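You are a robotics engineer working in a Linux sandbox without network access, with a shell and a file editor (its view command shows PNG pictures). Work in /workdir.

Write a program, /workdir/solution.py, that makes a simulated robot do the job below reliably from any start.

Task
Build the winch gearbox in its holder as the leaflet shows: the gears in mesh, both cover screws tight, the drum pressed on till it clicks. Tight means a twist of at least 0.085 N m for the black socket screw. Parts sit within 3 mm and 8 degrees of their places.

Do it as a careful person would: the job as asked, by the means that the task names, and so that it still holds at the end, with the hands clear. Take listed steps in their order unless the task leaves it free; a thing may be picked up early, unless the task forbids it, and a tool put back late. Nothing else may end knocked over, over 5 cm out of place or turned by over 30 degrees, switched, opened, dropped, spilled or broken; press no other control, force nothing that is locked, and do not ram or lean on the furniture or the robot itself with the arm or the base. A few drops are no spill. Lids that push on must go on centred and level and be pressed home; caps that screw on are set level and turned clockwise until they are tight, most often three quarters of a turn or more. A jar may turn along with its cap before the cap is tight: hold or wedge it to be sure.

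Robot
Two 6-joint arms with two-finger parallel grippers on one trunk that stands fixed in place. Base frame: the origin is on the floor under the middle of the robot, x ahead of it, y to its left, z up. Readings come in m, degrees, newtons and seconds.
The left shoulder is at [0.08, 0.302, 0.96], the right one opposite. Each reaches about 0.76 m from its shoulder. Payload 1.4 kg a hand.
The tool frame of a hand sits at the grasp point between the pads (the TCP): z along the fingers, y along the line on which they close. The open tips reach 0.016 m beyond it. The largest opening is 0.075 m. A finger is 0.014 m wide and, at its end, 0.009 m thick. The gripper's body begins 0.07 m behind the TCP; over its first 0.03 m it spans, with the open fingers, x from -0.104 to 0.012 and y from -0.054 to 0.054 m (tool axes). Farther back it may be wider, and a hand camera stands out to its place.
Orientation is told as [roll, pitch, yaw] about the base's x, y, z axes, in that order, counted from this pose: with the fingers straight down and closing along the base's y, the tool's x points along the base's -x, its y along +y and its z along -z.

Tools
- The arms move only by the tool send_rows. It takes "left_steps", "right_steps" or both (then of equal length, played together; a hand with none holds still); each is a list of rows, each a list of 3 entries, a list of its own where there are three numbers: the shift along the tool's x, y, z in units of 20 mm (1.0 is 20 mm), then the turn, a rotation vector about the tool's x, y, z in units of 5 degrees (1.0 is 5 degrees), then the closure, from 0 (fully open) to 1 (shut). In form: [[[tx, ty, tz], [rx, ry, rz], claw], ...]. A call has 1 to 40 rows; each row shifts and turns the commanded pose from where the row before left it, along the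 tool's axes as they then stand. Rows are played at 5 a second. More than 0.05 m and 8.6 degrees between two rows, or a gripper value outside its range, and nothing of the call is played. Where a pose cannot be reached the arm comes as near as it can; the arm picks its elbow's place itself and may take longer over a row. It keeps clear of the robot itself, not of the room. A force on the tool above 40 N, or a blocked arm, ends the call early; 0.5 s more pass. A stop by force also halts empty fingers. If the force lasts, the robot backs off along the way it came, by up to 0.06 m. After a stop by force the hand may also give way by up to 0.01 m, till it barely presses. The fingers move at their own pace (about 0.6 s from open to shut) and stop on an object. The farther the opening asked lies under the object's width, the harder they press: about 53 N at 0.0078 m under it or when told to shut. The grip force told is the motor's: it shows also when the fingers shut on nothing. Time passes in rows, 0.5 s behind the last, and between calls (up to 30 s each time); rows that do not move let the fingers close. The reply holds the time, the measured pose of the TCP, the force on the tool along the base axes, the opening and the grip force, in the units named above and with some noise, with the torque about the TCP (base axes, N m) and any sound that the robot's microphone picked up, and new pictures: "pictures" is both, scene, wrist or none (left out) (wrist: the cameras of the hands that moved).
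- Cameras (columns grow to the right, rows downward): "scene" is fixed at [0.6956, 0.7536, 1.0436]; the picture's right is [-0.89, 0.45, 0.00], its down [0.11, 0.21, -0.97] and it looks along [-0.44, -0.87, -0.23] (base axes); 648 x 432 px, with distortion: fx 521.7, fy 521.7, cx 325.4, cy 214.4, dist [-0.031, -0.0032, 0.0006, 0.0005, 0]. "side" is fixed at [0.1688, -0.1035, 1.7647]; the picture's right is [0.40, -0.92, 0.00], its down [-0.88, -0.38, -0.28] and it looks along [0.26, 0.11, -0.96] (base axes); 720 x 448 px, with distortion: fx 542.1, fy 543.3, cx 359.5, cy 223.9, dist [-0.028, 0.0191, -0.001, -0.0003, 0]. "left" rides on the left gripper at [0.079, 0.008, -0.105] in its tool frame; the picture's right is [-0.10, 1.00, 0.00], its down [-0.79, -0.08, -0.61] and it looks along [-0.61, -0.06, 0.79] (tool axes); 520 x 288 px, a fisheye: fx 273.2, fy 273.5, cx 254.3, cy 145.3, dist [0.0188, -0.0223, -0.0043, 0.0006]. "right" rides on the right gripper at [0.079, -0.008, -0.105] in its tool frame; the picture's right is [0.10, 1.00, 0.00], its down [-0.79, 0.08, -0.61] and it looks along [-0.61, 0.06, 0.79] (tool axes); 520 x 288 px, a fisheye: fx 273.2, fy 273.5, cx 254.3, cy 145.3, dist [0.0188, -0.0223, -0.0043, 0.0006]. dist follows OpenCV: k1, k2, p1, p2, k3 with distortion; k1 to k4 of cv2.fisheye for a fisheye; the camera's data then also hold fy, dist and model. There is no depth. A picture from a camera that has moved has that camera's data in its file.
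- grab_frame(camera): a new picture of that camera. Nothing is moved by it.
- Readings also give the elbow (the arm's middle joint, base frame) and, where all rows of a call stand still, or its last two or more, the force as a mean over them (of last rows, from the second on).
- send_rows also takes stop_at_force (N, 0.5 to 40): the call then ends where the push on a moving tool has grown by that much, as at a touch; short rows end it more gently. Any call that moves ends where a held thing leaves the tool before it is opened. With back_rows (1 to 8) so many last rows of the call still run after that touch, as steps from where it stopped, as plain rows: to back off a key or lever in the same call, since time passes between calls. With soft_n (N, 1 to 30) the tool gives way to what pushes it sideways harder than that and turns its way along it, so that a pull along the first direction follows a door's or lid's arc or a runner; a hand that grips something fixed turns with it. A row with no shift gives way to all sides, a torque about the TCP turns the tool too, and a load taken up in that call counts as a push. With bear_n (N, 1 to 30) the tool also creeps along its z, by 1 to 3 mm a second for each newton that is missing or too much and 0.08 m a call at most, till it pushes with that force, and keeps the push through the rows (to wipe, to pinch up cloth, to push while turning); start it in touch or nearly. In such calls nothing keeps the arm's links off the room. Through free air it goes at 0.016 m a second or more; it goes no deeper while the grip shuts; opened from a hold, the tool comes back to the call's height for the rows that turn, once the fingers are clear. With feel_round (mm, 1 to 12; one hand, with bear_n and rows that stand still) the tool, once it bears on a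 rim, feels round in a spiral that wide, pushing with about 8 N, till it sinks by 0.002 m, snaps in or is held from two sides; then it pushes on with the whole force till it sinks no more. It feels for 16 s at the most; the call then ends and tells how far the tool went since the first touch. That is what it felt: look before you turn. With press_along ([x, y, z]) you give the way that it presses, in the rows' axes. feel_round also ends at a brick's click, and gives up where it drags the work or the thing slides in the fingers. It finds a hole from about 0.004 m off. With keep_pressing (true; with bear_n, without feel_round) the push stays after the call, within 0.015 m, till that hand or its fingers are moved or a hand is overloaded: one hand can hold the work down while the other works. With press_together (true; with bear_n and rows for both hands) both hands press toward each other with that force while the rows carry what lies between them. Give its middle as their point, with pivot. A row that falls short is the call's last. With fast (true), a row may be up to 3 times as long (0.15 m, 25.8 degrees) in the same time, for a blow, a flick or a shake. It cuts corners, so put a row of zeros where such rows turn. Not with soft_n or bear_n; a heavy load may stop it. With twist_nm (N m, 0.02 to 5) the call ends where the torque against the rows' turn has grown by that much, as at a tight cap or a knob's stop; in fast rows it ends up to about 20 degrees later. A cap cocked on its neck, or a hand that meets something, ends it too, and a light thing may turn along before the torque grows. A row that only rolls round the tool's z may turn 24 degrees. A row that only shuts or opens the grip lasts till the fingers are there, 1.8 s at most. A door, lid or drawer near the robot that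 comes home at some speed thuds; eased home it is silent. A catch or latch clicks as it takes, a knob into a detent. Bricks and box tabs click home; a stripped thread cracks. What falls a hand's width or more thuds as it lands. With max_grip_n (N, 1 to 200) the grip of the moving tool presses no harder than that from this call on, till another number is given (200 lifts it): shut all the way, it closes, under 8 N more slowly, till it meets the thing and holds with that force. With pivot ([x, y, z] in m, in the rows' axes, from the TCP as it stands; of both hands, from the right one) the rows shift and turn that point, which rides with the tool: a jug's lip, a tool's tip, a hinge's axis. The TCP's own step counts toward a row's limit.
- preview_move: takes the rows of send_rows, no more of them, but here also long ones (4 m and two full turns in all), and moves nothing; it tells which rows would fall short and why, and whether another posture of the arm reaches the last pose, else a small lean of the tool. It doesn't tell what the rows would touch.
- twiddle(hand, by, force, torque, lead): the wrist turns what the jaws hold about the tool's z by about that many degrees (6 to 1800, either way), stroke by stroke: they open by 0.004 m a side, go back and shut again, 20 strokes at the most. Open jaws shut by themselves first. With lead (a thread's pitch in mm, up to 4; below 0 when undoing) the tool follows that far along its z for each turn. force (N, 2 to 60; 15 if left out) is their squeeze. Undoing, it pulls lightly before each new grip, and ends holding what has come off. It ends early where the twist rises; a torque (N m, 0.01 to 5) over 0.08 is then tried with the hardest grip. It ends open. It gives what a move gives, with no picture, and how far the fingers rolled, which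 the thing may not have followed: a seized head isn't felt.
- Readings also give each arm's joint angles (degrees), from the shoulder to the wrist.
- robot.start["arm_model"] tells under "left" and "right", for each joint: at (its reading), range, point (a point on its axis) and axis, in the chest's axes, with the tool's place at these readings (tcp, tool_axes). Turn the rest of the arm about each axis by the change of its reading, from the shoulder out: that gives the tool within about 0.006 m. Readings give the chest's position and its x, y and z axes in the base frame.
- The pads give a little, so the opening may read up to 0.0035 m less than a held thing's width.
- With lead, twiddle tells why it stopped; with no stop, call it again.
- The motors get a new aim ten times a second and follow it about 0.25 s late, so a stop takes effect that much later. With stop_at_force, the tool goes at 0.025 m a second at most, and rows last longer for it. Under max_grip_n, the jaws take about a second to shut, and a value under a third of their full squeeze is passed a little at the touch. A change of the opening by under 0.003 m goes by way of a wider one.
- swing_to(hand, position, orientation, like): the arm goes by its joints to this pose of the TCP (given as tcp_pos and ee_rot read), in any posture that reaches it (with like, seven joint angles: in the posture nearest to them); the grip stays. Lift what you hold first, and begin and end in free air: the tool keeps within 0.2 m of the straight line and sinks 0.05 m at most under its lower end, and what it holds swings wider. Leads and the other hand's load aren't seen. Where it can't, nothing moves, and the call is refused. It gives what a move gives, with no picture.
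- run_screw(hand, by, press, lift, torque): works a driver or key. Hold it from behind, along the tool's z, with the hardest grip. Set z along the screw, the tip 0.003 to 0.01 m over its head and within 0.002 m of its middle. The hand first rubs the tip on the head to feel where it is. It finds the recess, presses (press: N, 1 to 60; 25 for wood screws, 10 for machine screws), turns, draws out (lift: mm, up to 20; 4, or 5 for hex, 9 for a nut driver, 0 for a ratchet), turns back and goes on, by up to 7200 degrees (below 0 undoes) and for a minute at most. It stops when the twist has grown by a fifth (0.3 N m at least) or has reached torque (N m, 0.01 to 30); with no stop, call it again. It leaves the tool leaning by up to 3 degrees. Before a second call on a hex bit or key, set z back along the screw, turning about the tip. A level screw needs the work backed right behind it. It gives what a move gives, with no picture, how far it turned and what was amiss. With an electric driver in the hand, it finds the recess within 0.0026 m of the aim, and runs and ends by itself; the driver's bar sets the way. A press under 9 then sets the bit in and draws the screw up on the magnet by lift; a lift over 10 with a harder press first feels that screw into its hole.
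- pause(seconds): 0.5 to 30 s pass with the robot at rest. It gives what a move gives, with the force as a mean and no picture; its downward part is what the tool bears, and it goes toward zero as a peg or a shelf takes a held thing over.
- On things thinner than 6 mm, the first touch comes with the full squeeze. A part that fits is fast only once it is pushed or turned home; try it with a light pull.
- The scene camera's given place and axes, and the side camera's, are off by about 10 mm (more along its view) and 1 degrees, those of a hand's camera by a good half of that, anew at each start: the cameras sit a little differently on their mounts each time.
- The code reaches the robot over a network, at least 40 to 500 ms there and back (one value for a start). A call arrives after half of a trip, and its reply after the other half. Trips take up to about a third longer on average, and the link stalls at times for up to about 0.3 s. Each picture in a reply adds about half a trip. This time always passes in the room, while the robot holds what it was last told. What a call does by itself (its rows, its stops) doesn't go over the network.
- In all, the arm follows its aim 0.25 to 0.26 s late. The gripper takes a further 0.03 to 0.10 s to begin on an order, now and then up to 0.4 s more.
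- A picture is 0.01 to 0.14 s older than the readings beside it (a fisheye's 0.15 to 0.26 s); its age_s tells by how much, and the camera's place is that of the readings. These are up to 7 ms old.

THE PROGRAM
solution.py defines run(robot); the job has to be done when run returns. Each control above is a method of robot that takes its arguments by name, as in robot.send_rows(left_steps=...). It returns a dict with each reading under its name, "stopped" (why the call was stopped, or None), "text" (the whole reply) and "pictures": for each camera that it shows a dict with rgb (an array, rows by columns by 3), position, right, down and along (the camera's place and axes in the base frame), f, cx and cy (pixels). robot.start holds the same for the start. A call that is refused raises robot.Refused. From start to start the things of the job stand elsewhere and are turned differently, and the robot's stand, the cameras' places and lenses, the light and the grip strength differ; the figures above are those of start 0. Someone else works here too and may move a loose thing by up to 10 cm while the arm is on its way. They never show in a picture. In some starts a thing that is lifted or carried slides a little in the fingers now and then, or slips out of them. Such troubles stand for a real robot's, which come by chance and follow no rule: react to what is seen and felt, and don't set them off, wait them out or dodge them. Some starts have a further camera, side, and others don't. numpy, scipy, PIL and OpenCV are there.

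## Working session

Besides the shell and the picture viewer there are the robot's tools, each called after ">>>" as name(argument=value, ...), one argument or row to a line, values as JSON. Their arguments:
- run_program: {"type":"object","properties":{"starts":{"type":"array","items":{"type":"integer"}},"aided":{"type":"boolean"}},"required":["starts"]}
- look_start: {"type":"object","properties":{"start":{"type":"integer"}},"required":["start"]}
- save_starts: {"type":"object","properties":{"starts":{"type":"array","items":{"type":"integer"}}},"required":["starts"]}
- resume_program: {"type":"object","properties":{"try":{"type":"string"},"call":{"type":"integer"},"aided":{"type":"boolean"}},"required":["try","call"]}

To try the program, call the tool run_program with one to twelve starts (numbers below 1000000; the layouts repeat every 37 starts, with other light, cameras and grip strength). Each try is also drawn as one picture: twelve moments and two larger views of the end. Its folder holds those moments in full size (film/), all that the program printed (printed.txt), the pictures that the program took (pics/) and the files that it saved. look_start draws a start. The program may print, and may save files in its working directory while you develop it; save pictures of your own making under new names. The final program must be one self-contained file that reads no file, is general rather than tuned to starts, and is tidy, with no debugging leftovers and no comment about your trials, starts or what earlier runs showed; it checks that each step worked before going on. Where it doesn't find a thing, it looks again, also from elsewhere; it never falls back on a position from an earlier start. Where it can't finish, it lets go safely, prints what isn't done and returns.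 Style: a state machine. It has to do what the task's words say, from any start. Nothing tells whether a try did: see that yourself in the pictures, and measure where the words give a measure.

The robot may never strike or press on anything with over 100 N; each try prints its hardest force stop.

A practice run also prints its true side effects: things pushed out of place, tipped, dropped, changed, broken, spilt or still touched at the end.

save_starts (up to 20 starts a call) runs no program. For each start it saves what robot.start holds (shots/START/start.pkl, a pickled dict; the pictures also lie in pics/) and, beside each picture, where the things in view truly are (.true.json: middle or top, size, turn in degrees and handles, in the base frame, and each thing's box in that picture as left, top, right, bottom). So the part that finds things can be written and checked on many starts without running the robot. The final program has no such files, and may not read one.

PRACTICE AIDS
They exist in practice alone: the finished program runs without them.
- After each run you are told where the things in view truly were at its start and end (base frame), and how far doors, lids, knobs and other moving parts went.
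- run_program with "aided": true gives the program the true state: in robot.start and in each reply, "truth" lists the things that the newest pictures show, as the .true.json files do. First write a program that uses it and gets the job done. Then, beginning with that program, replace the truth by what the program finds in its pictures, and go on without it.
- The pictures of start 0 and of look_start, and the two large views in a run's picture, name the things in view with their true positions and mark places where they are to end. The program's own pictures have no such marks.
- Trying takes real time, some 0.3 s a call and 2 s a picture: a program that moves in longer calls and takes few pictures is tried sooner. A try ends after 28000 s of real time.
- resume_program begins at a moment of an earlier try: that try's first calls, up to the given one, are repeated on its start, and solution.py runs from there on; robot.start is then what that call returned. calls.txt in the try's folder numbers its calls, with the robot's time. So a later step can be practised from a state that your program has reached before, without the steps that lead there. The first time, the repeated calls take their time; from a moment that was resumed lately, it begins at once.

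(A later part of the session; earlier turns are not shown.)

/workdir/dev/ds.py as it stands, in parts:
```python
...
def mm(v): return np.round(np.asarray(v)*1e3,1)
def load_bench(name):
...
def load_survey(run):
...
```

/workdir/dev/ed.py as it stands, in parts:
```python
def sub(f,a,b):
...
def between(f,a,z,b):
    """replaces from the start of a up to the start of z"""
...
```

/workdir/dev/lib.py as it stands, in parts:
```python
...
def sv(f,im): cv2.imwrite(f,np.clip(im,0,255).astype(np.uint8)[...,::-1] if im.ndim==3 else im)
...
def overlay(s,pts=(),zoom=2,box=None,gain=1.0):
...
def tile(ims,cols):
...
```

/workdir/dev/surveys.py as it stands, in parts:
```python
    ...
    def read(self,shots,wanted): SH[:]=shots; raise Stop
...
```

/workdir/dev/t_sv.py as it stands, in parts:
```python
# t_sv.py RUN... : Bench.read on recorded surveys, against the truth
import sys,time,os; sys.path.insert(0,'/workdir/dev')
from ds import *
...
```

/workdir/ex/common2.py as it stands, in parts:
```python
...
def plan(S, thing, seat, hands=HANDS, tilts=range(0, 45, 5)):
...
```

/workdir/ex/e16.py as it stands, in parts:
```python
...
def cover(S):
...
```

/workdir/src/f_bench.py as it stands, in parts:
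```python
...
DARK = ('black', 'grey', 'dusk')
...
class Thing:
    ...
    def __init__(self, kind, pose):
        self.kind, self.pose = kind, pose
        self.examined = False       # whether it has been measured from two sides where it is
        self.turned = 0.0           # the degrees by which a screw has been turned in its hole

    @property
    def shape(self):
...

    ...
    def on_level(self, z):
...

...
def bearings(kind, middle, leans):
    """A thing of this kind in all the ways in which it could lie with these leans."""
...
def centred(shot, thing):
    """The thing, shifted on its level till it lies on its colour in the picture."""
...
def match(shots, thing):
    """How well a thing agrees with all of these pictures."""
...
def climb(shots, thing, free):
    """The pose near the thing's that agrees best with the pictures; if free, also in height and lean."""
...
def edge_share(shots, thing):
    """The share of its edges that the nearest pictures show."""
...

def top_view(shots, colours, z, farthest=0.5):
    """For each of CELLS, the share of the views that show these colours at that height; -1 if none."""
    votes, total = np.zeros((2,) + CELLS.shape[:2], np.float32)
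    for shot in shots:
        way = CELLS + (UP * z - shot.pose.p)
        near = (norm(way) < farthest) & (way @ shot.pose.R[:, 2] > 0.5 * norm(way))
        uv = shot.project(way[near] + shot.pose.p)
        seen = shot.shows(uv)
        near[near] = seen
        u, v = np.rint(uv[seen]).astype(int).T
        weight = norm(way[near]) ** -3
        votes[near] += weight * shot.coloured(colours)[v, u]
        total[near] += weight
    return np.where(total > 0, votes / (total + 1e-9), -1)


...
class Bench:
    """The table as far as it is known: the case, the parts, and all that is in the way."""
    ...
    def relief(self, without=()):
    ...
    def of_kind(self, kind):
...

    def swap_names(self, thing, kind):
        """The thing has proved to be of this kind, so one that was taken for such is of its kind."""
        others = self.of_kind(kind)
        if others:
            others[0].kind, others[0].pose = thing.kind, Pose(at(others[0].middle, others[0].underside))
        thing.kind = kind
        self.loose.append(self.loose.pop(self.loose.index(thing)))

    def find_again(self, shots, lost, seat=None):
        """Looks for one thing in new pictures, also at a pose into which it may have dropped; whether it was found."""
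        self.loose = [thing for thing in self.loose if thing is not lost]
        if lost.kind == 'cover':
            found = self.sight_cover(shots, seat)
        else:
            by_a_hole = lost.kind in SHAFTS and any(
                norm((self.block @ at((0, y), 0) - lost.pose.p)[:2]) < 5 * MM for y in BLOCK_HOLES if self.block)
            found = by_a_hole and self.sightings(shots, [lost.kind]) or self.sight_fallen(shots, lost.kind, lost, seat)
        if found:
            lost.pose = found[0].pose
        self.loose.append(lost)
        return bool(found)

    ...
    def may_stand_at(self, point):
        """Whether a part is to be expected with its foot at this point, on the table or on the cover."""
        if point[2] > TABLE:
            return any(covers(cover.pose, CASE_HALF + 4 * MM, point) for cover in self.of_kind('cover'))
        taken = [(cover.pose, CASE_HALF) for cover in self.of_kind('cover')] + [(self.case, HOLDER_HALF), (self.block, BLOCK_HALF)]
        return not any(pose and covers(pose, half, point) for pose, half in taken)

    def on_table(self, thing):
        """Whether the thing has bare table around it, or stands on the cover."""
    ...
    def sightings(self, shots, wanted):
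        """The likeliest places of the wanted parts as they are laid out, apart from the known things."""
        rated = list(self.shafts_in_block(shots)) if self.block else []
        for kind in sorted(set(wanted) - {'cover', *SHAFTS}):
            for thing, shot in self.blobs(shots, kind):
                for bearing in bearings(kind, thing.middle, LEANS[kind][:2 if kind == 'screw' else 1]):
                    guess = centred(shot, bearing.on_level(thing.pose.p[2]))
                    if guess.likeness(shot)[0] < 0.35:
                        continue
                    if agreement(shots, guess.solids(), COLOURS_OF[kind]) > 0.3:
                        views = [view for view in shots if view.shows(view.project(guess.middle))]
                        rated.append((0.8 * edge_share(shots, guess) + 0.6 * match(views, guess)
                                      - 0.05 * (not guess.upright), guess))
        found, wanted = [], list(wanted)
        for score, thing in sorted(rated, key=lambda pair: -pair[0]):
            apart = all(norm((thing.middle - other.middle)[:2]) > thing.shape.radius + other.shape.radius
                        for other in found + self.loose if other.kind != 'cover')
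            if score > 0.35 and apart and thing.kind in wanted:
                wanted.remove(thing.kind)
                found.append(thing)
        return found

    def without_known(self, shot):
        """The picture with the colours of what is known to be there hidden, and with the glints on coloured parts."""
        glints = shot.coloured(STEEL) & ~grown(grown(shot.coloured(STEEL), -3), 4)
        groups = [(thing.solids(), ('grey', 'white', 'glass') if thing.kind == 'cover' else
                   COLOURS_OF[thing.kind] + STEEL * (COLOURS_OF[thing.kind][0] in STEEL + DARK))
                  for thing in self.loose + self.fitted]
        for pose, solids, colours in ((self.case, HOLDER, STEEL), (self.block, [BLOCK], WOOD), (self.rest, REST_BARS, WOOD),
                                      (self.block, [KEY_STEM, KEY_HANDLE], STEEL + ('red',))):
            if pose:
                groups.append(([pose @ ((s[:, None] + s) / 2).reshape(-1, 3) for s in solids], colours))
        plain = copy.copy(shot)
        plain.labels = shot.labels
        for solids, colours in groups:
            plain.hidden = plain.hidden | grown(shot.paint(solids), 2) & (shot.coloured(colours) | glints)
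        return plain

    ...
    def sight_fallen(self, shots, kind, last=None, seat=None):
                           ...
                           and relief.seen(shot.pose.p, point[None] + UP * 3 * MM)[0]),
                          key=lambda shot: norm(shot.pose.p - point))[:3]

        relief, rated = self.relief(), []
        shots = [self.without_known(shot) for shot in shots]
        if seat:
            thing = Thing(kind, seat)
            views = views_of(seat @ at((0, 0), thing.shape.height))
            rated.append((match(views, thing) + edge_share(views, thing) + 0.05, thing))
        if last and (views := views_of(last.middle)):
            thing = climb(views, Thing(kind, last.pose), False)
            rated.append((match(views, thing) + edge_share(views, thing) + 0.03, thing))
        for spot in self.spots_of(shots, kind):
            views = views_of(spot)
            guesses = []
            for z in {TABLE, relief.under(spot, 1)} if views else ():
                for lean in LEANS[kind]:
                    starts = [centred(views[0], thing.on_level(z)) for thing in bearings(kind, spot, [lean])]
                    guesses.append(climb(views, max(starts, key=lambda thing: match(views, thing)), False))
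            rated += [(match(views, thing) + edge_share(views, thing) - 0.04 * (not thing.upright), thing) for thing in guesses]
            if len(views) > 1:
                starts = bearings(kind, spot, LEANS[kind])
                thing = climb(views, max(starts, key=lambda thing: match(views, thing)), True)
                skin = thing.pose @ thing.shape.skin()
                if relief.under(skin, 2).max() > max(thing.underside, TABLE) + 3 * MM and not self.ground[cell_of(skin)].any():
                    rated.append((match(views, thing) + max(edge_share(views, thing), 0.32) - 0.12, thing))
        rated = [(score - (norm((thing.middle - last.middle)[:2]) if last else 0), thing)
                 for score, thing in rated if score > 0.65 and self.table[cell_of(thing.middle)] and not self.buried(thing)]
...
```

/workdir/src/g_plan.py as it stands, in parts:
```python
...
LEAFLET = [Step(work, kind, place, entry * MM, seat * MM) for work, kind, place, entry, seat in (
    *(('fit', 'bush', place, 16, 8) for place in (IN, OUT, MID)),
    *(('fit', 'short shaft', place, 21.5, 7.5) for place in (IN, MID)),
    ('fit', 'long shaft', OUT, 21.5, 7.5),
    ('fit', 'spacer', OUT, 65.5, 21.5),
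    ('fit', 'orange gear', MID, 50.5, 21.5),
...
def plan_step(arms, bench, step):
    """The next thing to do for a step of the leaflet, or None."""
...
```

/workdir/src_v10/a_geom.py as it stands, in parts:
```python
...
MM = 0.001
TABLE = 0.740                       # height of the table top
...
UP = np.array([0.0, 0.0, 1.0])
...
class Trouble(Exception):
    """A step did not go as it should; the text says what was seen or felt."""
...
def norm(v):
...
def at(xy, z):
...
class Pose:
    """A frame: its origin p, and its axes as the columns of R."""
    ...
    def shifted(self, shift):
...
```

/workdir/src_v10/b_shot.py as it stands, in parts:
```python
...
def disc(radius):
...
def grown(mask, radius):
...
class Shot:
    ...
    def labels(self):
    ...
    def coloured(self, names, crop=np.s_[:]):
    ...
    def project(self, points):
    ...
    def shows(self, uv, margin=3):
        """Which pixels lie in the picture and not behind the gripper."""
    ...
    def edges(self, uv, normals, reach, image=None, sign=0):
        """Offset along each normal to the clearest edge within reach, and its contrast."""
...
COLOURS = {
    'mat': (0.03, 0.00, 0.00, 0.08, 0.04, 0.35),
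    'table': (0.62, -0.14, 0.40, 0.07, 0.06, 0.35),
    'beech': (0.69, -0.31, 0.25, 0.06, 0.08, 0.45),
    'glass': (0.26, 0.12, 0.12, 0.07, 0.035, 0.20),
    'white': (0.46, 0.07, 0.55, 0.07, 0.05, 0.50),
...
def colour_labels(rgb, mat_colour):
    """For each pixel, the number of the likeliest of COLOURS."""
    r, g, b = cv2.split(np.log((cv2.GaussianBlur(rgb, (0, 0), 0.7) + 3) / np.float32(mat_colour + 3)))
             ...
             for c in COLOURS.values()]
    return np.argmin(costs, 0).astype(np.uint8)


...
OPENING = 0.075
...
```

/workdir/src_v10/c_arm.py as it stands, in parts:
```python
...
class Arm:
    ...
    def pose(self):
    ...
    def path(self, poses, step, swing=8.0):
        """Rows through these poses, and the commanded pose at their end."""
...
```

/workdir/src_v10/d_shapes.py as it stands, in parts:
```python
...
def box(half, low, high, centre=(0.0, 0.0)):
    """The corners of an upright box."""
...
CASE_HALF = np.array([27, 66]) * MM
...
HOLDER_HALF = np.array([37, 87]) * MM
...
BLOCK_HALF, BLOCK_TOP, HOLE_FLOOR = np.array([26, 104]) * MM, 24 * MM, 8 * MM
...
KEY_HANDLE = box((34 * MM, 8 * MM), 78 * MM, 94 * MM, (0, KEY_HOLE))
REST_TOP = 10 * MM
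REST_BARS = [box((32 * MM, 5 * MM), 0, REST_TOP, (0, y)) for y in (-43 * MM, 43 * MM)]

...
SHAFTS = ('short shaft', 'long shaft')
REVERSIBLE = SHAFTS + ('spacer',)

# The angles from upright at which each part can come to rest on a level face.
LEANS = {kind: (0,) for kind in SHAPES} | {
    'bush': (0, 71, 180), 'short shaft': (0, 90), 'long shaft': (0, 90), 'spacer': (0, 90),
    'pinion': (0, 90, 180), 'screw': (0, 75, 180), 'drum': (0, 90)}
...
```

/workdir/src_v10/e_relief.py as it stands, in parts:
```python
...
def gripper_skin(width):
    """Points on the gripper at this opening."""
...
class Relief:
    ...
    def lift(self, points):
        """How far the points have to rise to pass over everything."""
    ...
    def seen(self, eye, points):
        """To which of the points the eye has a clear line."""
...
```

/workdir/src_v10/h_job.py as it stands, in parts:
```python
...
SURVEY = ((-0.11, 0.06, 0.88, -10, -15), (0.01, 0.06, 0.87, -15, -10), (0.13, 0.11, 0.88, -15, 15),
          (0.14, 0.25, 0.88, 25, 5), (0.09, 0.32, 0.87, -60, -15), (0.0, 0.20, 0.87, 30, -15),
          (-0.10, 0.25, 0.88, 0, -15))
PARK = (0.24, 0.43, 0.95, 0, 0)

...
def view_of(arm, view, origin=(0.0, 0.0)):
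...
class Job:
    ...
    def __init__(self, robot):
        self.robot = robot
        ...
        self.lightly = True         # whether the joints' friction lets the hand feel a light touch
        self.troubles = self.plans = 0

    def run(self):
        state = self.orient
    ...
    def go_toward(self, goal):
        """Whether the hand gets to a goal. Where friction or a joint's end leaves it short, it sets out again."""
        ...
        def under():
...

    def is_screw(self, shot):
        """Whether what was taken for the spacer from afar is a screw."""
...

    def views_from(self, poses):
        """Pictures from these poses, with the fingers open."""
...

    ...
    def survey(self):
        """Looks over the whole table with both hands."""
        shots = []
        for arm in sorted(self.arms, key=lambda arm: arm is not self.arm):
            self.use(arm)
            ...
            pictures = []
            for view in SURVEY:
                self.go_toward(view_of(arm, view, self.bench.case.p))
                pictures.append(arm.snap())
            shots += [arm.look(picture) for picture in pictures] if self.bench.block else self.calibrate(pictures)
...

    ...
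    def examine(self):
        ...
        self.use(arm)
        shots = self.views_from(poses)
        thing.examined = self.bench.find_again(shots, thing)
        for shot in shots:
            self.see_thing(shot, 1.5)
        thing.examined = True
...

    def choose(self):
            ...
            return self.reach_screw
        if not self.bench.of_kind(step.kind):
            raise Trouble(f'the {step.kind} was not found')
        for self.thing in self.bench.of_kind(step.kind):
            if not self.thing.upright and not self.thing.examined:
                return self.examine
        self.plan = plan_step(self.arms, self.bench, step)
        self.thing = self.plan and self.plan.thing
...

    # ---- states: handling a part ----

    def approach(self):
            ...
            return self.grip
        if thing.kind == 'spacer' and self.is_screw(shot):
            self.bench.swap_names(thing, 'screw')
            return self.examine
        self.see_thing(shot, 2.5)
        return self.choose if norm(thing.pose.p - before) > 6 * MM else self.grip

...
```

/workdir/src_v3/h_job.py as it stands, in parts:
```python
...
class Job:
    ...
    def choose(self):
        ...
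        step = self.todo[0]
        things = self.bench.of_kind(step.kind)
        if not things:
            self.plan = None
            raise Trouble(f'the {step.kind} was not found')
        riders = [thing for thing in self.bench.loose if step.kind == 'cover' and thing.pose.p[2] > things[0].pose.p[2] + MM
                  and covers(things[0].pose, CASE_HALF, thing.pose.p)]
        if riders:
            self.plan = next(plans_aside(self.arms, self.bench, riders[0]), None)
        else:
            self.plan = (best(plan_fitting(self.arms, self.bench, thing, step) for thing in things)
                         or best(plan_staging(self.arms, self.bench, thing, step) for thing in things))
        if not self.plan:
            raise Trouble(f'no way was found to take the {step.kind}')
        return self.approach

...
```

View /workdir/v/a.png

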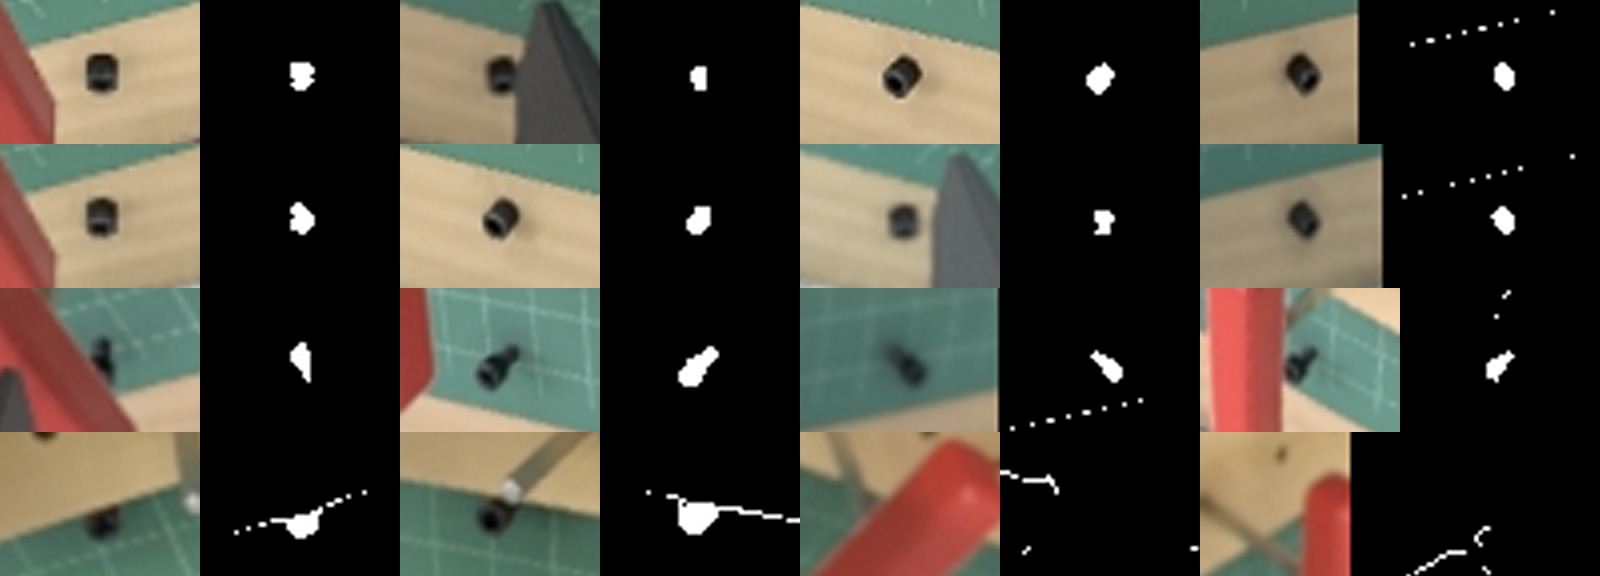

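```bash
cd /workdir && python3 - <<'EOF'
import sys; sys.path.insert(0,'/workdir/dev')
from ed import *
sub('src/b_shot.py','''    """For each pixel, the number of the likeliest of COLOURS."""''','''    """For each pixel, the number of the likeliest of COLOURS. A blurred edge is black as far as it is more dark than light."""''')
sub('src/b_shot.py','''    return np.argmin(costs, 0).astype(np.uint8)
''','''    labels, black, light = np.argmin(costs, 0).astype(np.uint8), list(COLOURS).index('black'), np.exp(features[2])
    dark = light < 0.6 * cv2.erode(light, disc(3)) + 0.4 * cv2.dilate(light, disc(3))
    labels[dark & grown(labels == black, 2) & np.isin(list(COLOURS), ('mat', 'table', 'beech'))[labels]] = black
    return labels
''')
between('src/f_bench.py','''        found, wanted = [], list(wanted)
        for score, thing in sorted(rated''','''    def without_known''','''        ranked = sorted((pair for pair in rated if pair[0] > 0.35), key=lambda pair: -pair[0])
        orders = [ranked] + [[pair] + ranked for pair in ranked if pair[1].kind == 'spacer']
        return max((self.first_come(order, wanted) for order in orders), key=lambda choice: choice[0])[1]

    def first_come(self, rated, wanted):
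        """The sum of the scores, and the things, if each of these is taken for which there is room and need."""
        total, found, wanted = 0.0, [], list(wanted)
        for score, thing in rated:
            if thing.kind in wanted and all(norm((thing.middle - other.middle)[:2]) > thing.shape.radius + other.shape.radius
                                            for other in found + self.loose if other.kind != 'cover'):
                wanted.remove(thing.kind)
                found.append(thing)
                total += score
        return total, found

''')
EOF
R=$(cd v; ls sv_* | sed 's/sv_//;s/.pkl//'); (python3 dev/t_sv.py $(echo $R | cut -d' ' -f1-20) > /tmp/a.out 2>&1 & python3 dev/t_sv.py $(echo $R | cut -d' ' -f21-) > /tmp/b.out 2>&1; wait); cat /tmp/a.out /tmp/b.out | grep -E "\||MISS|rror"; python3 /tmp/t_dark.py 043_start172 043_start179 043_start180 041_start19 041_start14 041_start29 038_start25 036_start23 039_start38
```

```text
038_start38 13s | screw 75 [ 479.2 -104.1] is bronze bush 0 96
038_start65 10s MISSING orange gear
039_start22 9s | cover 0 [580.9 -35.8] is cover rest 0 4
039_start38 10s | screw 75 [ 477.9 -105.8] is bronze bush 0 97
039_start72 8s | screw 75 [ 315.8 -179.2] is socket screw 0 80
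043_start149 9s | screw 75 [ 477.4 -104.4] is bronze bush 0 98
043_start172 153 as spacer true  screw tilt 0 d 5 z 0.748 | sp0: 0.50+0.37=0.86 sp90: 0.57+0.21=0.78 sc0: 0.69+0.42=1.10 sc75: 0.45+0.23=0.69 sc180: 0.56+0.33=0.89
043_start172 170 as spacer true  screw tilt 76 d 5 z 0.744 | sp0: 0.49+0.19=0.68 sp90: 0.53+0.21=0.73 sc0: 0.41+0.24=0.65 sc75: 0.68+0.44=1.12 sc180: 0.52+0.27=0.80
043_start172 188 as spacer true  screw tilt 76 d 3 z 0.744 | sp0: 0.48+0.21=0.70 sp90: 0.54+0.27=0.81 sc0: 0.41+0.21=0.62 sc75: 0.67+0.45=1.12 sc180: 0.50+0.25=0.76
043_start172 204 as spacer true  screw tilt 76 d 8 z 0.744 | sp0: 0.52+0.22=0.73 sp90: 0.57+0.20=0.77 sc0: 0.48+0.21=0.68 sc75: 0.65+0.39=1.04 sc180: 0.58+0.30=0.88
043_start172 222 as spacer true  screw tilt 76 d 2 z 0.744 | sp0: 0.53+0.21=0.75 sp90: 0.57+0.23=0.81 sc0: 0.47+0.22=0.69 sc75: 0.66+0.45=1.11 sc180: 0.59+0.35=0.94
043_start172 237 as spacer true  screw tilt 76 d 12 z 0.744 | sp0: 0.53+0.22=0.76 sp90: 0.57+0.21=0.78 sc0: 0.45+0.19=0.64 sc75: 0.65+0.42=1.07 sc180: 0.56+0.21=0.77
043_start179 206 as spacer true  screw tilt 0 d 23 z 0.748 | sp0: 0.57+0.53=1.10 sp90: 0.61+0.40=1.01 sc0: 0.74+0.60=1.35 sc75: 0.43+0.26=0.69 sc180: 0.60+0.42=1.03
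043_start180 150 as spacer true spacer tilt 0 d 3 z 0.744 | sp0: 0.62+0.72=1.34 sp90: 0.69+0.43=1.12 sc0: 0.49+0.50=1.00 sc75: 0.64+0.33=0.98 sc180: 0.65+0.42=1.07
041_start19 197 as screw true spacer tilt 0 d 4 z 0.744 | sp0: 0.59+0.41=1.00 sp90: 0.61+0.33=0.94 sc0: 0.42+0.20=0.63 sc75: 0.57+0.33=0.90 sc180: 0.60+0.32=0.92
041_start19 203 as screw true  screw tilt 0 d 0 z 0.748 | sp0: 0.53+0.35=0.88 sp90: 0.54+0.22=0.76 sc0: 0.73+0.48=1.21 sc75: 0.45+0.26=0.71 sc180: 0.56+0.46=1.02
041_start19 210 as screw true  screw tilt 0 d 0 z 0.748 | sp0: 0.52+0.38=0.89 sp90: 0.56+0.36=0.91 sc0: 0.69+0.66=1.35 sc75: 0.45+0.25=0.70 sc180: 0.56+0.43=1.00
041_start14 189 as spacer true spacer tilt 90 d 1 z 0.745 | sp0: 0.69+0.22=0.91 sp90: 0.74+0.47=1.21 sc0: 0.58+0.31=0.89 sc75: 0.62+0.28=0.90 sc180: 0.71+0.29=1.00
041_start14 206 as spacer true spacer tilt 0 d 10 z 0.744 | sp0: 0.67+0.71=1.39 sp90: 0.71+0.44=1.15 sc0: 0.49+0.40=0.88 sc75: 0.57+0.25=0.82 sc180: 0.74+0.43=1.17
041_start29 154 as screw true  screw tilt 0 d 2 z 0.748 | sp0: 0.51+0.39=0.90 sp90: 0.55+0.40=0.96 sc0: 0.69+0.74=1.43 sc75: 0.45+0.28=0.73 sc180: 0.54+0.41=0.95
038_start25 160 as screw true  screw tilt 0 d 5 z 0.748 | sp0: 0.56+0.32=0.88 sp90: 0.57+0.32=0.90 sc0: 0.66+0.58=1.25 sc75: 0.54+0.31=0.85 sc180: 0.57+0.35=0.92
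038_start25 167 as screw true  screw tilt 0 d 1 z 0.748 | sp0: 0.52+0.31=0.83 sp90: 0.55+0.46=1.01 sc0: 0.69+0.69=1.38 sc75: 0.41+0.36=0.77 sc180: 0.55+0.38=0.93
038_start25 173 as screw true spacer tilt 0 d 4 z 0.744 | sp0: 0.65+0.64=1.29 sp90: 0.69+0.44=1.13 sc0: 0.56+0.57=1.13 sc75: 0.57+0.21=0.78 sc180: 0.76+0.44=1.20
038_start25 180 as screw true  screw tilt 0 d 0 z 0.748 | sp0: 0.55+0.25=0.81 sp90: 0.58+0.26=0.84 sc0: 0.67+0.64=1.31 sc75: 0.55+0.20=0.75 sc180: 0.58+0.37=0.95
038_start25 187 as screw true  screw tilt 0 d 0 z 0.748 | sp0: 0.53+0.36=0.90 sp90: 0.57+0.36=0.92 sc0: 0.71+0.77=1.48 sc75: 0.46+0.33=0.79 sc180: 0.57+0.40=0.97
036_start23 263 as screw true  screw tilt 76 d 2 z 0.744 | sp0: 0.62+0.22=0.85 sp90: 0.63+0.34=0.97 sc0: 0.53+0.31=0.84 sc75: 0.72+0.64=1.35 sc180: 0.60+0.31=0.91
039_start38 336 as screw true  screw tilt 0 d 1 z 0.748 | sp0: 0.44+0.22=0.66 sp90: 0.46+0.27=0.73 sc0: 0.63+0.34=0.96 sc75: 0.42+0.25=0.67 sc180: 0.49+0.22=0.71
039_start38 384 as screw true  screw tilt 76 d 234 z 0.744 | sp0: 0.23+0.44=0.67 sp90: 0.25+0.47=0.72 sc0: 0.23+0.31=0.54 sc75: 0.21+0.29=0.50 sc180: 0.21+0.22=0.43
039_start38 394 as screw true  screw tilt 76 d 210 z 0.744 | sp0: 0.24+0.27=0.52 sp90: 0.27+0.38=0.65 sc0: 0.23+0.22=0.45 sc75: 0.33+0.30=0.63 sc180: 0.31+0.36=0.66
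039_start38 428 as screw true  screw tilt 76 d 234 z 0.744 | sp0: 0.23+0.50=0.73 sp90: 0.24+0.44=0.68 sc0: 0.19+0.40=0.59 sc75: 0.26+0.44=0.70 sc180: 0.22+0.24=0.46
039_start38 438 as screw true  screw tilt 76 d 211 z 0.744 | sp0: 0.12+0.25=0.37 sp90: 0.12+0.23=0.36 sc0: 0.14+0.21=0.35 sc75: 0.19+0.43=0.62 sc180: 0.13+0.33=0.46
039_start38 455 as screw true  screw tilt 76 d 212 z 0.744 | sp0: 0.29+0.43=0.72 sp90: 0.29+0.34=0.64 sc0: 0.23+0.34=0.56 sc75: 0.36+0.36=0.73 sc180: 0.29+0.30=0.59
039_start38 489 as screw true  screw tilt 76 d 214 z 0.744 | sp0: 0.27+0.29=0.57 sp90: 0.29+0.33=0.62 sc0: 0.24+0.21=0.45 sc75: 0.29+0.29=0.57 sc180: 0.27+0.27=0.54
```

```bash
cd /workdir && cat > /tmp/q.py <<'EOF'
import sys,time,os; sys.path.insert(0,'/workdir/dev')
from ds import *
import lib
WANT=[s.kind for s in LEAFLET if s.work=='fit']; ims=[]
fc=Bench.first_come; seen=[]
def f(self,rated,wanted):
    if not seen:
        seen.append(1); K=[]
        for s,t in rated:
            if t.kind in ('screw','spacer') and all(norm(t.middle-o.middle)>.008 or o.kind!=t.kind for o in K): K.append(t); print('   ',t.kind,round(t.lean),mm(t.middle),round(s,2))
    return fc(self,rated,wanted)
Bench.first_come=f
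for run,P in (('038_start38',(.479,-.104,.745)),('039_start72',(.3158,-.179,.745))):
    seen.clear(); S,case,T=load_survey(run); B=Bench(); B.case=case; B.read(S,WANT); P=np.array(P); print(run,mm(B.rest.p),B.rest.yaw)
    V=sorted([v for v in S if v.shows(v.project(P))],key=lambda v:norm(v.pose.p-P))[:4]
    for v in (V+V)[:4]:
        c=v.project(P); ims.append(overlay(v,[],4,(c[0]-25,c[1]-18,c[0]+25,c[1]+18)))
        w=copy.copy(v); w.rgb=np.float32(v.coloured(DARK)[...,None]*[255,255,255]); ims.append(overlay(w,[],4,(c[0]-25,c[1]-18,c[0]+25,c[1]+18)))
sv('/workdir/v/a.png',tile(ims,8))
EOF
python3 /tmp/q.py
```

```text
    screw 0 [265.8 -88.8 748. ] 1.05
    spacer 0 [304.4 256.6 744.5] 0.93
    screw 0 [305.4 254.4 748. ] 0.66
    spacer 0 [266.8 -89.3 744.5] 0.59
    spacer 0 [355.5 153.  744.5] 0.55
    screw 75 [ 479.2 -104.1  744.8] 0.51
    screw 0 [579.   89.2 748. ] 0.5
    spacer 0 [497.9 337.2 744.5] 0.49
    screw 75 [ 430.5 -177.6  744.8] 0.48
    screw 75 [357.3 151.8 744.8] 0.46
    spacer 0 [ 480.  -104.8  744.5] 0.44
    spacer 0 [582.1  86.3 744.5] 0.4
038_start38 [ 474.1 -160.6  740. ] -33.763348280559114
    screw 0 [ 261.3 -120.7  748. ] 0.82
    spacer 0 [484.5 319.4 744.5] 0.72
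    screw 75 [485.7 320.8 744.8] 0.66
    screw 75 [212.4 -29.  744.8] 0.56
    spacer 0 [273.5 240.6 744.5] 0.55
    spacer 0 [ 261.4 -123.8  744.5] 0.49
    spacer 0 [212.6 -22.9 744.5] 0.43
    screw 75 [ 315.8 -179.2  744.8] 0.41
    screw 75 [273.4 235.7 744.8] 0.4
    screw 75 [317.9 -97.  744.8] 0.37
039_start72 [ 343.1 -143.7  740. ] -1.2524894980347652
```

View /workdir/v/a.png

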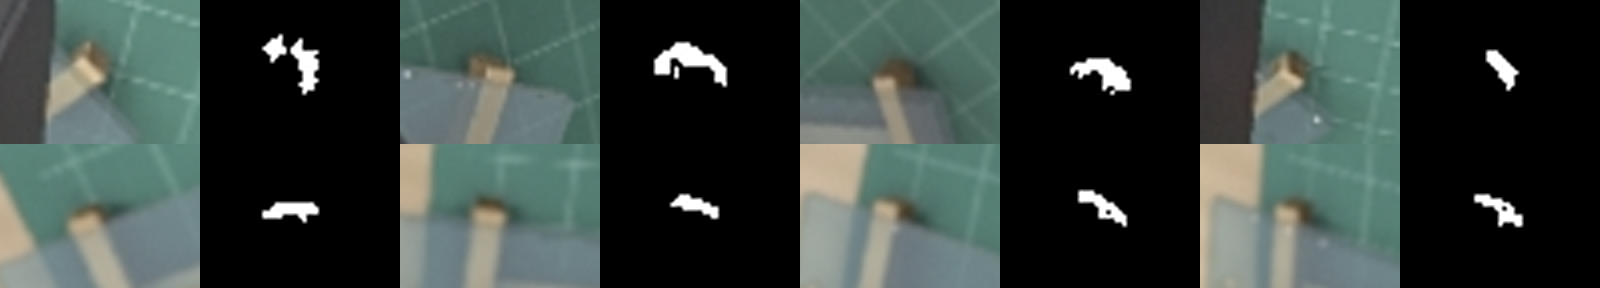

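```bash
cd /workdir && python3 - <<'EOF'
import sys; sys.path.insert(0,'/workdir/dev')
from ed import *
F='src/f_bench.py'; J='src/h_job.py'
sub(F,'''        taken = [(cover.pose, CASE_HALF) for cover in self.of_kind('cover')] + [(self.case, HOLDER_HALF), (self.block, BLOCK_HALF)]
''','''        taken = [(cover.pose, CASE_HALF) for cover in self.of_kind('cover')]
        taken += [(self.case, HOLDER_HALF), (self.block, BLOCK_HALF)]
        taken += [(self.rest @ Pose(bar.mean(0)), REST_HALF + 8 * MM) for bar in REST_BARS if self.rest]
''')
sub('src/d_shapes.py','''REST_TOP = 10 * MM
REST_BARS = [box((32 * MM, 5 * MM), 0, REST_TOP, (0, y)) for y in (-43 * MM, 43 * MM)]''','''REST_HALF, REST_TOP = np.array([32, 5]) * MM, 10 * MM
REST_BARS = [box(REST_HALF, 0, REST_TOP, (0, y)) for y in (-43 * MM, 43 * MM)]''')
sub('src/d_shapes.py','''REVERSIBLE = SHAFTS + ('spacer',)
''','''REVERSIBLE = SHAFTS + ('spacer',)
LOOKALIKES = ('spacer', 'screw')
''')
sub(F,'''        self.turned = 0.0           # the degrees by which a screw has been turned in its hole
''','''        self.turned = 0.0           # the degrees by which a screw has been turned in its hole
        self.evidence = 0.0         # how much more it looks like the spacer than like a screw, from close by
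''')
sub(F,'''def top_view(''','''def fit_of(shots, thing):
    """How well a thing agrees with close pictures by its colour and its edges. Standing is a little likelier."""
    return match(shots, thing) + edge_share(shots, thing) - 0.04 * (not thing.upright)


def restings(shots, kind, point, z):
    """For each lean at which a thing of this kind can rest at height z, its best pose near a point."""
    for lean in LEANS[kind]:
        starts = [centred(shots[0], thing.on_level(z)) for thing in bearings(kind, point, [lean])]
        yield climb(shots, max(starts, key=lambda thing: match(shots, thing)), False)


def top_view(''')
between(F,'''            guesses = []
            for z in {TABLE''','''            if len(views) > 1:''','''            for z in {TABLE, relief.under(spot, 1)} if views else ():
                rated += [(fit_of(views, thing), thing) for thing in restings(views, kind, spot, z)]
''')
sub(F,"rated.append((match(views, thing) + edge_share(views, thing) + 0.05, thing))","rated.append((fit_of(views, thing) + 0.05, thing))")
sub(F,"rated.append((match(views, thing) + edge_share(views, thing) + 0.03, thing))","rated.append((fit_of(views, thing) + 0.04, thing))")
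between(F,'''    def swap_names(''','''    def find_again(''','''    def tell_apart(self, shots, thing):
        """Weighs a black part in close pictures, and calls that one the spacer which looks most like it."""
        spacer, screw = (max(fit_of(shots, guess) for guess in restings(shots, kind, thing.middle, thing.underside))
                         for kind in LOOKALIKES)
        thing.evidence = spacer - screw if max(spacer, screw) > 0.85 else 0.0
        black = self.of_kind('spacer') + self.of_kind('screw')
        likeliest = max(black, key=lambda other: other.evidence)
        for other in black:
            kind = 'spacer' if other is likeliest and other.evidence > -0.1 else 'screw'
            if kind != other.kind:
                other.kind, other.pose, other.examined = kind, Pose(at(other.middle, other.underside)), False

''')
between(J,'''    def is_screw(''','''    def views_from(''','')
sub(J,'''        if thing.kind == 'spacer' and self.is_screw(shot):
            self.bench.swap_names(thing, 'screw')
            return self.examine
''','')
sub(J,'''        shots = self.views_from(poses)
        thing.examined = self.bench''','''        shots = self.views_from(poses)
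        if thing.kind == 'spacer':
            self.bench.tell_apart(shots, thing)
        thing.examined = self.bench''')
sub(J,'''            if not self.thing.upright and not self.thing.examined:
                return self.examine
''','''            if not self.thing.examined and (self.troubles or step.kind == 'spacer' or not self.thing.upright):
                return self.examine
''')
EOF
grep -n "swap_names\|is_screw" src/*.py dev/*.py ex/e2*.py
R=$(cd v; ls sv_* | sed 's/sv_//;s/.pkl//'); (python3 dev/t_sv.py $(echo $R | cut -d' ' -f1-20) > /tmp/a.out 2>&1 & python3 dev/t_sv.py $(echo $R | cut -d' ' -f21-) > /tmp/b.out 2>&1; wait); cat /tmp/a.out /tmp/b.out | grep -E "\||MISS|rror"
```

```text
dev/mock.py:79:Job.see_thing = _see; Job.is_screw = lambda *a: False
038_start65 9s MISSING orange gear
039_start22 9s | cover 0 [580.9 -35.8] is cover rest 0 4
039_start72 12s | spacer 0 [212.6 -22.9] is socket screw 0 4 | screw 75 [485.7 320.8] is black spacer 0 1
043_start149 9s | screw 75 [585.   88.3] is socket screw 0 6
```

```bash
cd /workdir && python3 - <<'EOF'
import sys; sys.path.insert(0,'/workdir/dev')
from ed import *
F='src/f_bench.py'; J='src/h_job.py'
between(J,'''        if not self.bench.of_kind(step.kind):
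            raise''','''    # ---- states: handling a part''','''        things = self.bench.of_kind(step.kind)
        if not things:
            raise Trouble(f'the {step.kind} was not found')
        if all(thing.examined or thing.upright and thing.kind != 'spacer' for thing in things):
            self.plan = plan_step(self.arms, self.bench, step)
        if self.plan:
            self.thing = self.plan.thing
            return self.examine if self.plan.blind and not self.thing.examined else self.approach
        self.thing = min((thing for thing in things if not thing.examined), key=lambda thing: thing.upright, default=None)
        if not self.thing:
            raise Trouble(f'no way was found to take the {step.kind}')
        return self.examine

''')
sub(J,'''PARK = (''','''# Each new survey is made from a little elsewhere.
ELSEWHERE = ((0, 0, 0, 0, 0), (0.05, -0.04, 0, 15, 0), (0.02, 0.04, 0, -15, 0), (0.07, 0, 0, -8, 5), (-0.01, -0.03, 0, 8, -5))
PARK = (''')
sub(J,'''        self.troubles = self.plans = 0

    def run''','''        self.elsewhere = itertools.cycle(ELSEWHERE)
        self.troubles = self.plans = 0

    def run''')
sub(J,'''        shots = []
        for arm in sorted(self.arms''','''        shots, relief = [], self.bench.relief()
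        views = np.add(SURVEY, next(self.elsewhere))
        for arm in sorted(self.arms''')
sub(J,'''            for view in SURVEY:
                self.go_toward(view_of(arm, view, self.bench.case.p))
''','''            for view in views:
                pose = view_of(arm, view, self.bench.case.p)
                self.go_toward(pose.shifted(UP * max(0, relief.lift(pose @ gripper_skin(OPENING)) + 0.012)))
''')
EOF
cat > /tmp/q.py <<'EOF'
import sys; sys.path.insert(0,'/workdir/dev')
from ds import *
for name in ('038_start27_35','039_start65_35','041_start12_277'):
    B,A,S=load_bench(name); print(name,mm(B.case.p))
    for cx in (B.case.p[:2],(.3,.06),(.48,0)):
      for e in ELSEWHERE:
        R=B.relief()
        print(cx,e,[[int(1e3*(R.lift(view_of(a,v,cx)@gripper_skin(OPENING))+.012)) for v in np.add(SURVEY,e)] for a in A])
EOF
python3 /tmp/q.py; for r in 149 154 160 162 168 172 176 178 180 183 184; do grep -n -B7 -A1 "TROUBLE the fingers stand .* on the screw" runs/043_start$r/log.txt | cut -c1-150 | grep -v "^--" | tail -12; done 2>/dev/null | head -80
```

```text
038_start27_35 [320.2 -99.7 740. ]
[ 0.3202 -0.0997] (0, 0, 0, 0, 0) [[-102, -61, -100, -32, -21, -83, -111], [-102, -85, -102, -111, -101, -92, -111]]
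[ 0.3202 -0.0997] (0.05, -0.04, 0, 15, 0) [[-84, -90, -79, -86, -24, -86, -106], [-84, -74, -16, -95, -101, -92, -111]]
[ 0.3202 -0.0997] (0.02, 0.04, 0, -15, 0) [[-98, -59, -78, -31, -21, -48, -111], [-111, -59, -94, -111, -101, -101, -111]]
[ 0.3202 -0.0997] (0.07, 0, 0, -8, 5) [[-102, -92, -70, -31, -21, -66, -111], [-102, -56, -94, -111, -101, -92, -111]]
[ 0.3202 -0.0997] (-0.01, -0.03, 0, 8, -5) [[-88, -62, -79, -61, -20, -82, -110], [-88, -59, -50, -107, -100, -91, -110]]
(0.3, 0.06) (0, 0, 0, 0, 0) [[-111, -90, -30, -7, 9, -48, -111], [-96, -59, -37, -109, -92, -85, -96]]
(0.3, 0.06) (0.05, -0.04, 0, 15, 0) [[-98, -85, -87, 2, 41, -36, -111], [-96, -84, -77, -17, -34, -46, -99]]
(0.3, 0.06) (0.02, 0.04, 0, -15, 0) [[-111, -101, -30, 11, 18, -48, -111], [-96, -85, -16, -108, -92, -59, -96]]
(0.3, 0.06) (0.07, 0, 0, -8, 5) [[-111, -92, -30, 41, 64, -28, -111], [-76, -89, -16, -65, -85, -42, -76]]
(0.3, 0.06) (-0.01, -0.03, 0, 8, -5) [[-110, -87, -63, -20, -5, -40, -110], [-88, -83, -111, -45, -90, -70, -101]]
(0.48, 0) (0, 0, 0, 0, 0) [[-102, -90, -77, 9, -18, -6, -28], [-44, -80, -16, -95, -99, -87, -102]]
(0.48, 0) (0.05, -0.04, 0, 15, 0) [[-95, -91, -86, -31, 31, -10, -17], [-44, -81, -16, -95, -96, -88, -110]]
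(0.48, 0) (0.02, 0.04, 0, -15, 0) [[-102, -26, -53, -31, 43, 13, 8], [-44, -33, -30, -95, -103, -98, -102]]
(0.48, 0) (0.07, 0, 0, -8, 5) [[-98, -90, -101, -31, 9, -5, -10], [-37, -22, -38, -95, -89, -89, -102]]
(0.48, 0) (-0.01, -0.03, 0, 8, -5) [[-92, -85, -86, -12, 23, -4, -32], [-42, -71, -39, -96, -92, -88, -101]]
039_start65_35 [280.3 100.2 740. ]
[0.2803 0.1002] (0, 0, 0, 0, 0) [[-99, -42, -16, -62, -21, -85, -111], [-99, -61, -94, -95, -101, -79, -93]]
[0.2803 0.1002] (0.05, -0.04, 0, 15, 0) [[-84, -14, -98, -87, -21, -50, -111], [-84, -84, -94, -111, -109, -93, -104]]
[0.2803 0.1002] (0.02, 0.04, 0, -15, 0) [[-93, -59, -80, -31, -21, -48, -111], [-110, -83, -94, -111, -101, -101, -111]]
[0.2803 0.1002] (0.07, 0, 0, -8, 5) [[-92, -32, -38, -62, -21, -56, -105], [-102, -98, -94, -111, -101, -92, -93]]
[0.2803 0.1002] (-0.01, -0.03, 0, 8, -5) [[-80, -34, -17, -61, -20, -75, -110], [-68, -85, -95, -96, -109, -78, -108]]
(0.3, 0.06) (0, 0, 0, 0, 0) [[-73, -27, -31, -75, -24, -62, -111], [-84, -60, -94, -111, -101, -101, -111]]
(0.3, 0.06) (0.05, -0.04, 0, 15, 0) [[-73, -27, -98, -96, -50, -77, -106], [-95, -96, -102, -111, -108, -89, -105]]
(0.3, 0.06) (0.02, 0.04, 0, -15, 0) [[-84, -14, -16, -62, -21, -62, -111], [-96, -102, -94, -111, -101, -101, -111]]
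(0.3, 0.06) (0.07, 0, 0, -8, 5) [[-58, -7, -95, -111, -72, -70, -111], [-76, -88, -103, -111, -101, -91, -111]]
(0.3, 0.06) (-0.01, -0.03, 0, 8, -5) [[-80, -34, -32, -61, -54, -60, -110], [-96, -107, -95, -96, -100, -78, -92]]
(0.48, 0) (0, 0, 0, 0, 0) [[-99, -12, -68, -62, -79, -78, -64], [-110, -100, -110, -111, -107, -108, -111]]
(0.48, 0) (0.05, -0.04, 0, 15, 0) [[-32, -13, -79, -62, -83, -88, -17], [-99, -93, -105, -111, -109, -107, -111]]
(0.48, 0) (0.02, 0.04, 0, -15, 0) [[-17, -84, -45, -77, -58, -58, -49], [-110, -100, -110, -111, -105, -111, -111]]
(0.48, 0) (0.07, 0, 0, -8, 5) [[-17, -102, -40, -51, -67, -92, -87], [-102, -92, -110, -111, -107, -108, -111]]
(0.48, 0) (-0.01, -0.03, 0, 8, -5) [[-36, -13, -103, -69, -68, -78, -16], [-106, -111, -111, -112, -110, -109, -110]]
041_start12_277 [360.5  -0.  740. ]
[ 0.3605 -0.    ] (0, 0, 0, 0, 0) [[-80, -50, -86, -62, -21, -101, -111], [-95, -35, -85, -111, -101, -101, -111]]
[ 0.3605 -0.    ] (0.05, -0.04, 0, 15, 0) [[-60, -45, -86, -66, -24, -92, -111], [-75, -46, -53, -95, -106, -79, -111]]
[ 0.3605 -0.    ] (0.02, 0.04, 0, -15, 0) [[-95, -59, -86, -31, -21, -48, -111], [-80, -52, -94, -111, -101, -101, -111]]
[ 0.3605 -0.    ] (0.07, 0, 0, -8, 5) [[-65, -51, -86, -31, -21, -84, -111], [-65, -52, -94, -111, -102, -81, -111]]
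[ 0.3605 -0.    ] (-0.01, -0.03, 0, 8, -5) [[-70, -50, -87, -81, -20, -100, -110], [-85, -63, -18, -96, -103, -92, -110]]
(0.3, 0.06) (0, 0, 0, 0, 0) [[-111, -79, -110, -32, -25, -101, -111], [-104, -42, -60, -111, -101, -101, -111]]
(0.3, 0.06) (0.05, -0.04, 0, 15, 0) [[-95, -50, -86, -32, -21, -101, -111], [-80, -53, -87, -95, -98, -59, -111]]
(0.3, 0.06) (0.02, 0.04, 0, -15, 0) [[-111, -94, -110, -19, -25, -73, -111], [-104, -59, -60, -110, -101, -101, -111]]
(0.3, 0.06) (0.07, 0, 0, -8, 5) [[-105, -59, -86, -31, -21, -56, -111], [-80, -51, -16, -95, -101, -86, -111]]
(0.3, 0.06) (-0.01, -0.03, 0, 8, -5) [[-105, -65, -111, -61, -22, -100, -110], [-96, -53, -111, -90, -98, -88, -110]]
(0.48, 0) (0, 0, 0, 0, 0) [[-60, -102, -86, -44, -25, -51, -58], [-69, -92, -94, -111, -106, -106, -111]]
(0.48, 0) (0.05, -0.04, 0, 15, 0) [[-70, -104, -86, -64, -28, -60, -102], [-69, -86, -94, -111, -109, -94, -111]]
(0.48, 0) (0.02, 0.04, 0, -15, 0) [[-91, -89, -86, -31, -24, -43, -42], [-111, -86, -94, -111, -105, -109, -111]]
(0.48, 0) (0.07, 0, 0, -8, 5) [[-71, -92, -86, -31, -26, -61, -66], [-67, -86, -94, -111, -106, -107, -111]]
(0.48, 0) (-0.01, -0.03, 0, 8, -5) [[-68, -102, -87, -61, -27, -50, -110], [-106, -92, -95, -112, -108, -106, -110]]
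585- 368  927.5           run_down move 14 [341.4 -41.8 809.2] F [1. 1. 2.] w 8.30  ('T', 0.07, 43) 
586- 369  931.4           run_down move 14 [341.2 -41.4 808.4] F [ 3.  4. -2.] w 20.40  ('T', -0.03, 133) 
587- 370  935.8           run_down move 14 [340.9 -42.8 808.9] F [-6. -5.  1.] w 7.80  ('T', 0.07, 43) 
588- 371  939.6           run_down move 14 [340.9 -40.7 807.9] F [ 2.  3. -0.] w 19.90  ('T', -0.02, 132) 
589- 372  943.9           run_down move 14 [341.4 -41.6 809. ] F [4. 3. 0.] w 8.00  ('T', 0.09, 44) 
590- 373  947.7           run_down move 14 [340.2 -41.6 808.8] F [ 1.  2. -0.] w 20.00  ('T', -0.03, 133) 
591- 374  952.4           run_down move 14 [340.7 -41.9 810.6] F [0. 0. 2.] w 0.10  ('T', 0.03, 43) 
592: 374  952.4 !! TROUBLE the fingers stand 0 mm apart on the screw
593- 374  952.4 == recover screw
736- 452 1026.5           run_down move 16 [320.6  97.6 808.9] F [-1. -1.  0.] w 7.40  ('T', 0.04, -137) 
737- 453 1030.5           run_down move 16 [320.7  97.1 809.3] F [ 1. -0. -0.] w 19.60  ('T', -0.04, -28) 
738- 454 1034.9           run_down move 16 [320.7  97.5 808.7] F [ 2. -3.  2.] w 7.90  ('T', 0.0, -137) 
739- 455 1038.8           run_down move 16 [320.1  98.  808.6] F [ 3. -2. -1.] w 20.00  ('T', -0.02, -28) 
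740- 456 1043.5           run_down move 16 [319.9  96.7 808.4] F [ 3. -2.  0.] w 7.60  ('T', 0.09, -137) 
741- 457 1047.5           run_down move 16 [320.3  97.6 809.2] F [ 2. -2. -1.] w 19.50  ('T', -0.04, -28) 
742- 458 1052.5           run_down move 16 [321.8  97.1 809.9] F [ 1. -4.  6.] w 0.00  ('T', 0.05, -137) 
743: 458 1052.5 !! TROUBLE the fingers stand 0 mm apart on the screw
744- 458 1052.5 == recover screw
666- 413 1037.0           run_down move 18 [279.3   1.1 809.2] F [ 2. -2.  2.] w 7.60  ('T', 0.07, -93) 
667- 414 1041.4           run_down move 18 [280.9   2.5 809.1] F [ 2. -2. -1.] w 19.70  ('T', -0.05, 27) 
668- 415 1046.7           run_down move 18 [279.4   0.9 809.2] F [ 2. -4.  2.] w 8.10  ('T', 0.03, -93) 
669- 416 1051.5           run_down move 18 [280.3   2.9 809.4] F [ 2. -3. -1.] w 19.80  ('T', 0.0, 27) 
670- 417 1056.3           run_down move 18 [279.7   0.7 809.1] F [-1.  1.  0.] w 7.60  ('T', 0.02, -93) 
671- 418 1060.7           run_down move 18 [279.9   2.2 809.3] F [ 2. -3. -1.] w 19.50  ('T', -0.06, 27) 
672- 419 1065.6           run_down move 18 [280.    1.  810.5] F [ 1. -4.  4.] w 0.00  ('T', 0.01, -93) 
673: 419 1065.6 !! TROUBLE the fingers stand 0 mm apart on the screw
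674- 419 1065.6 == recover screw
```

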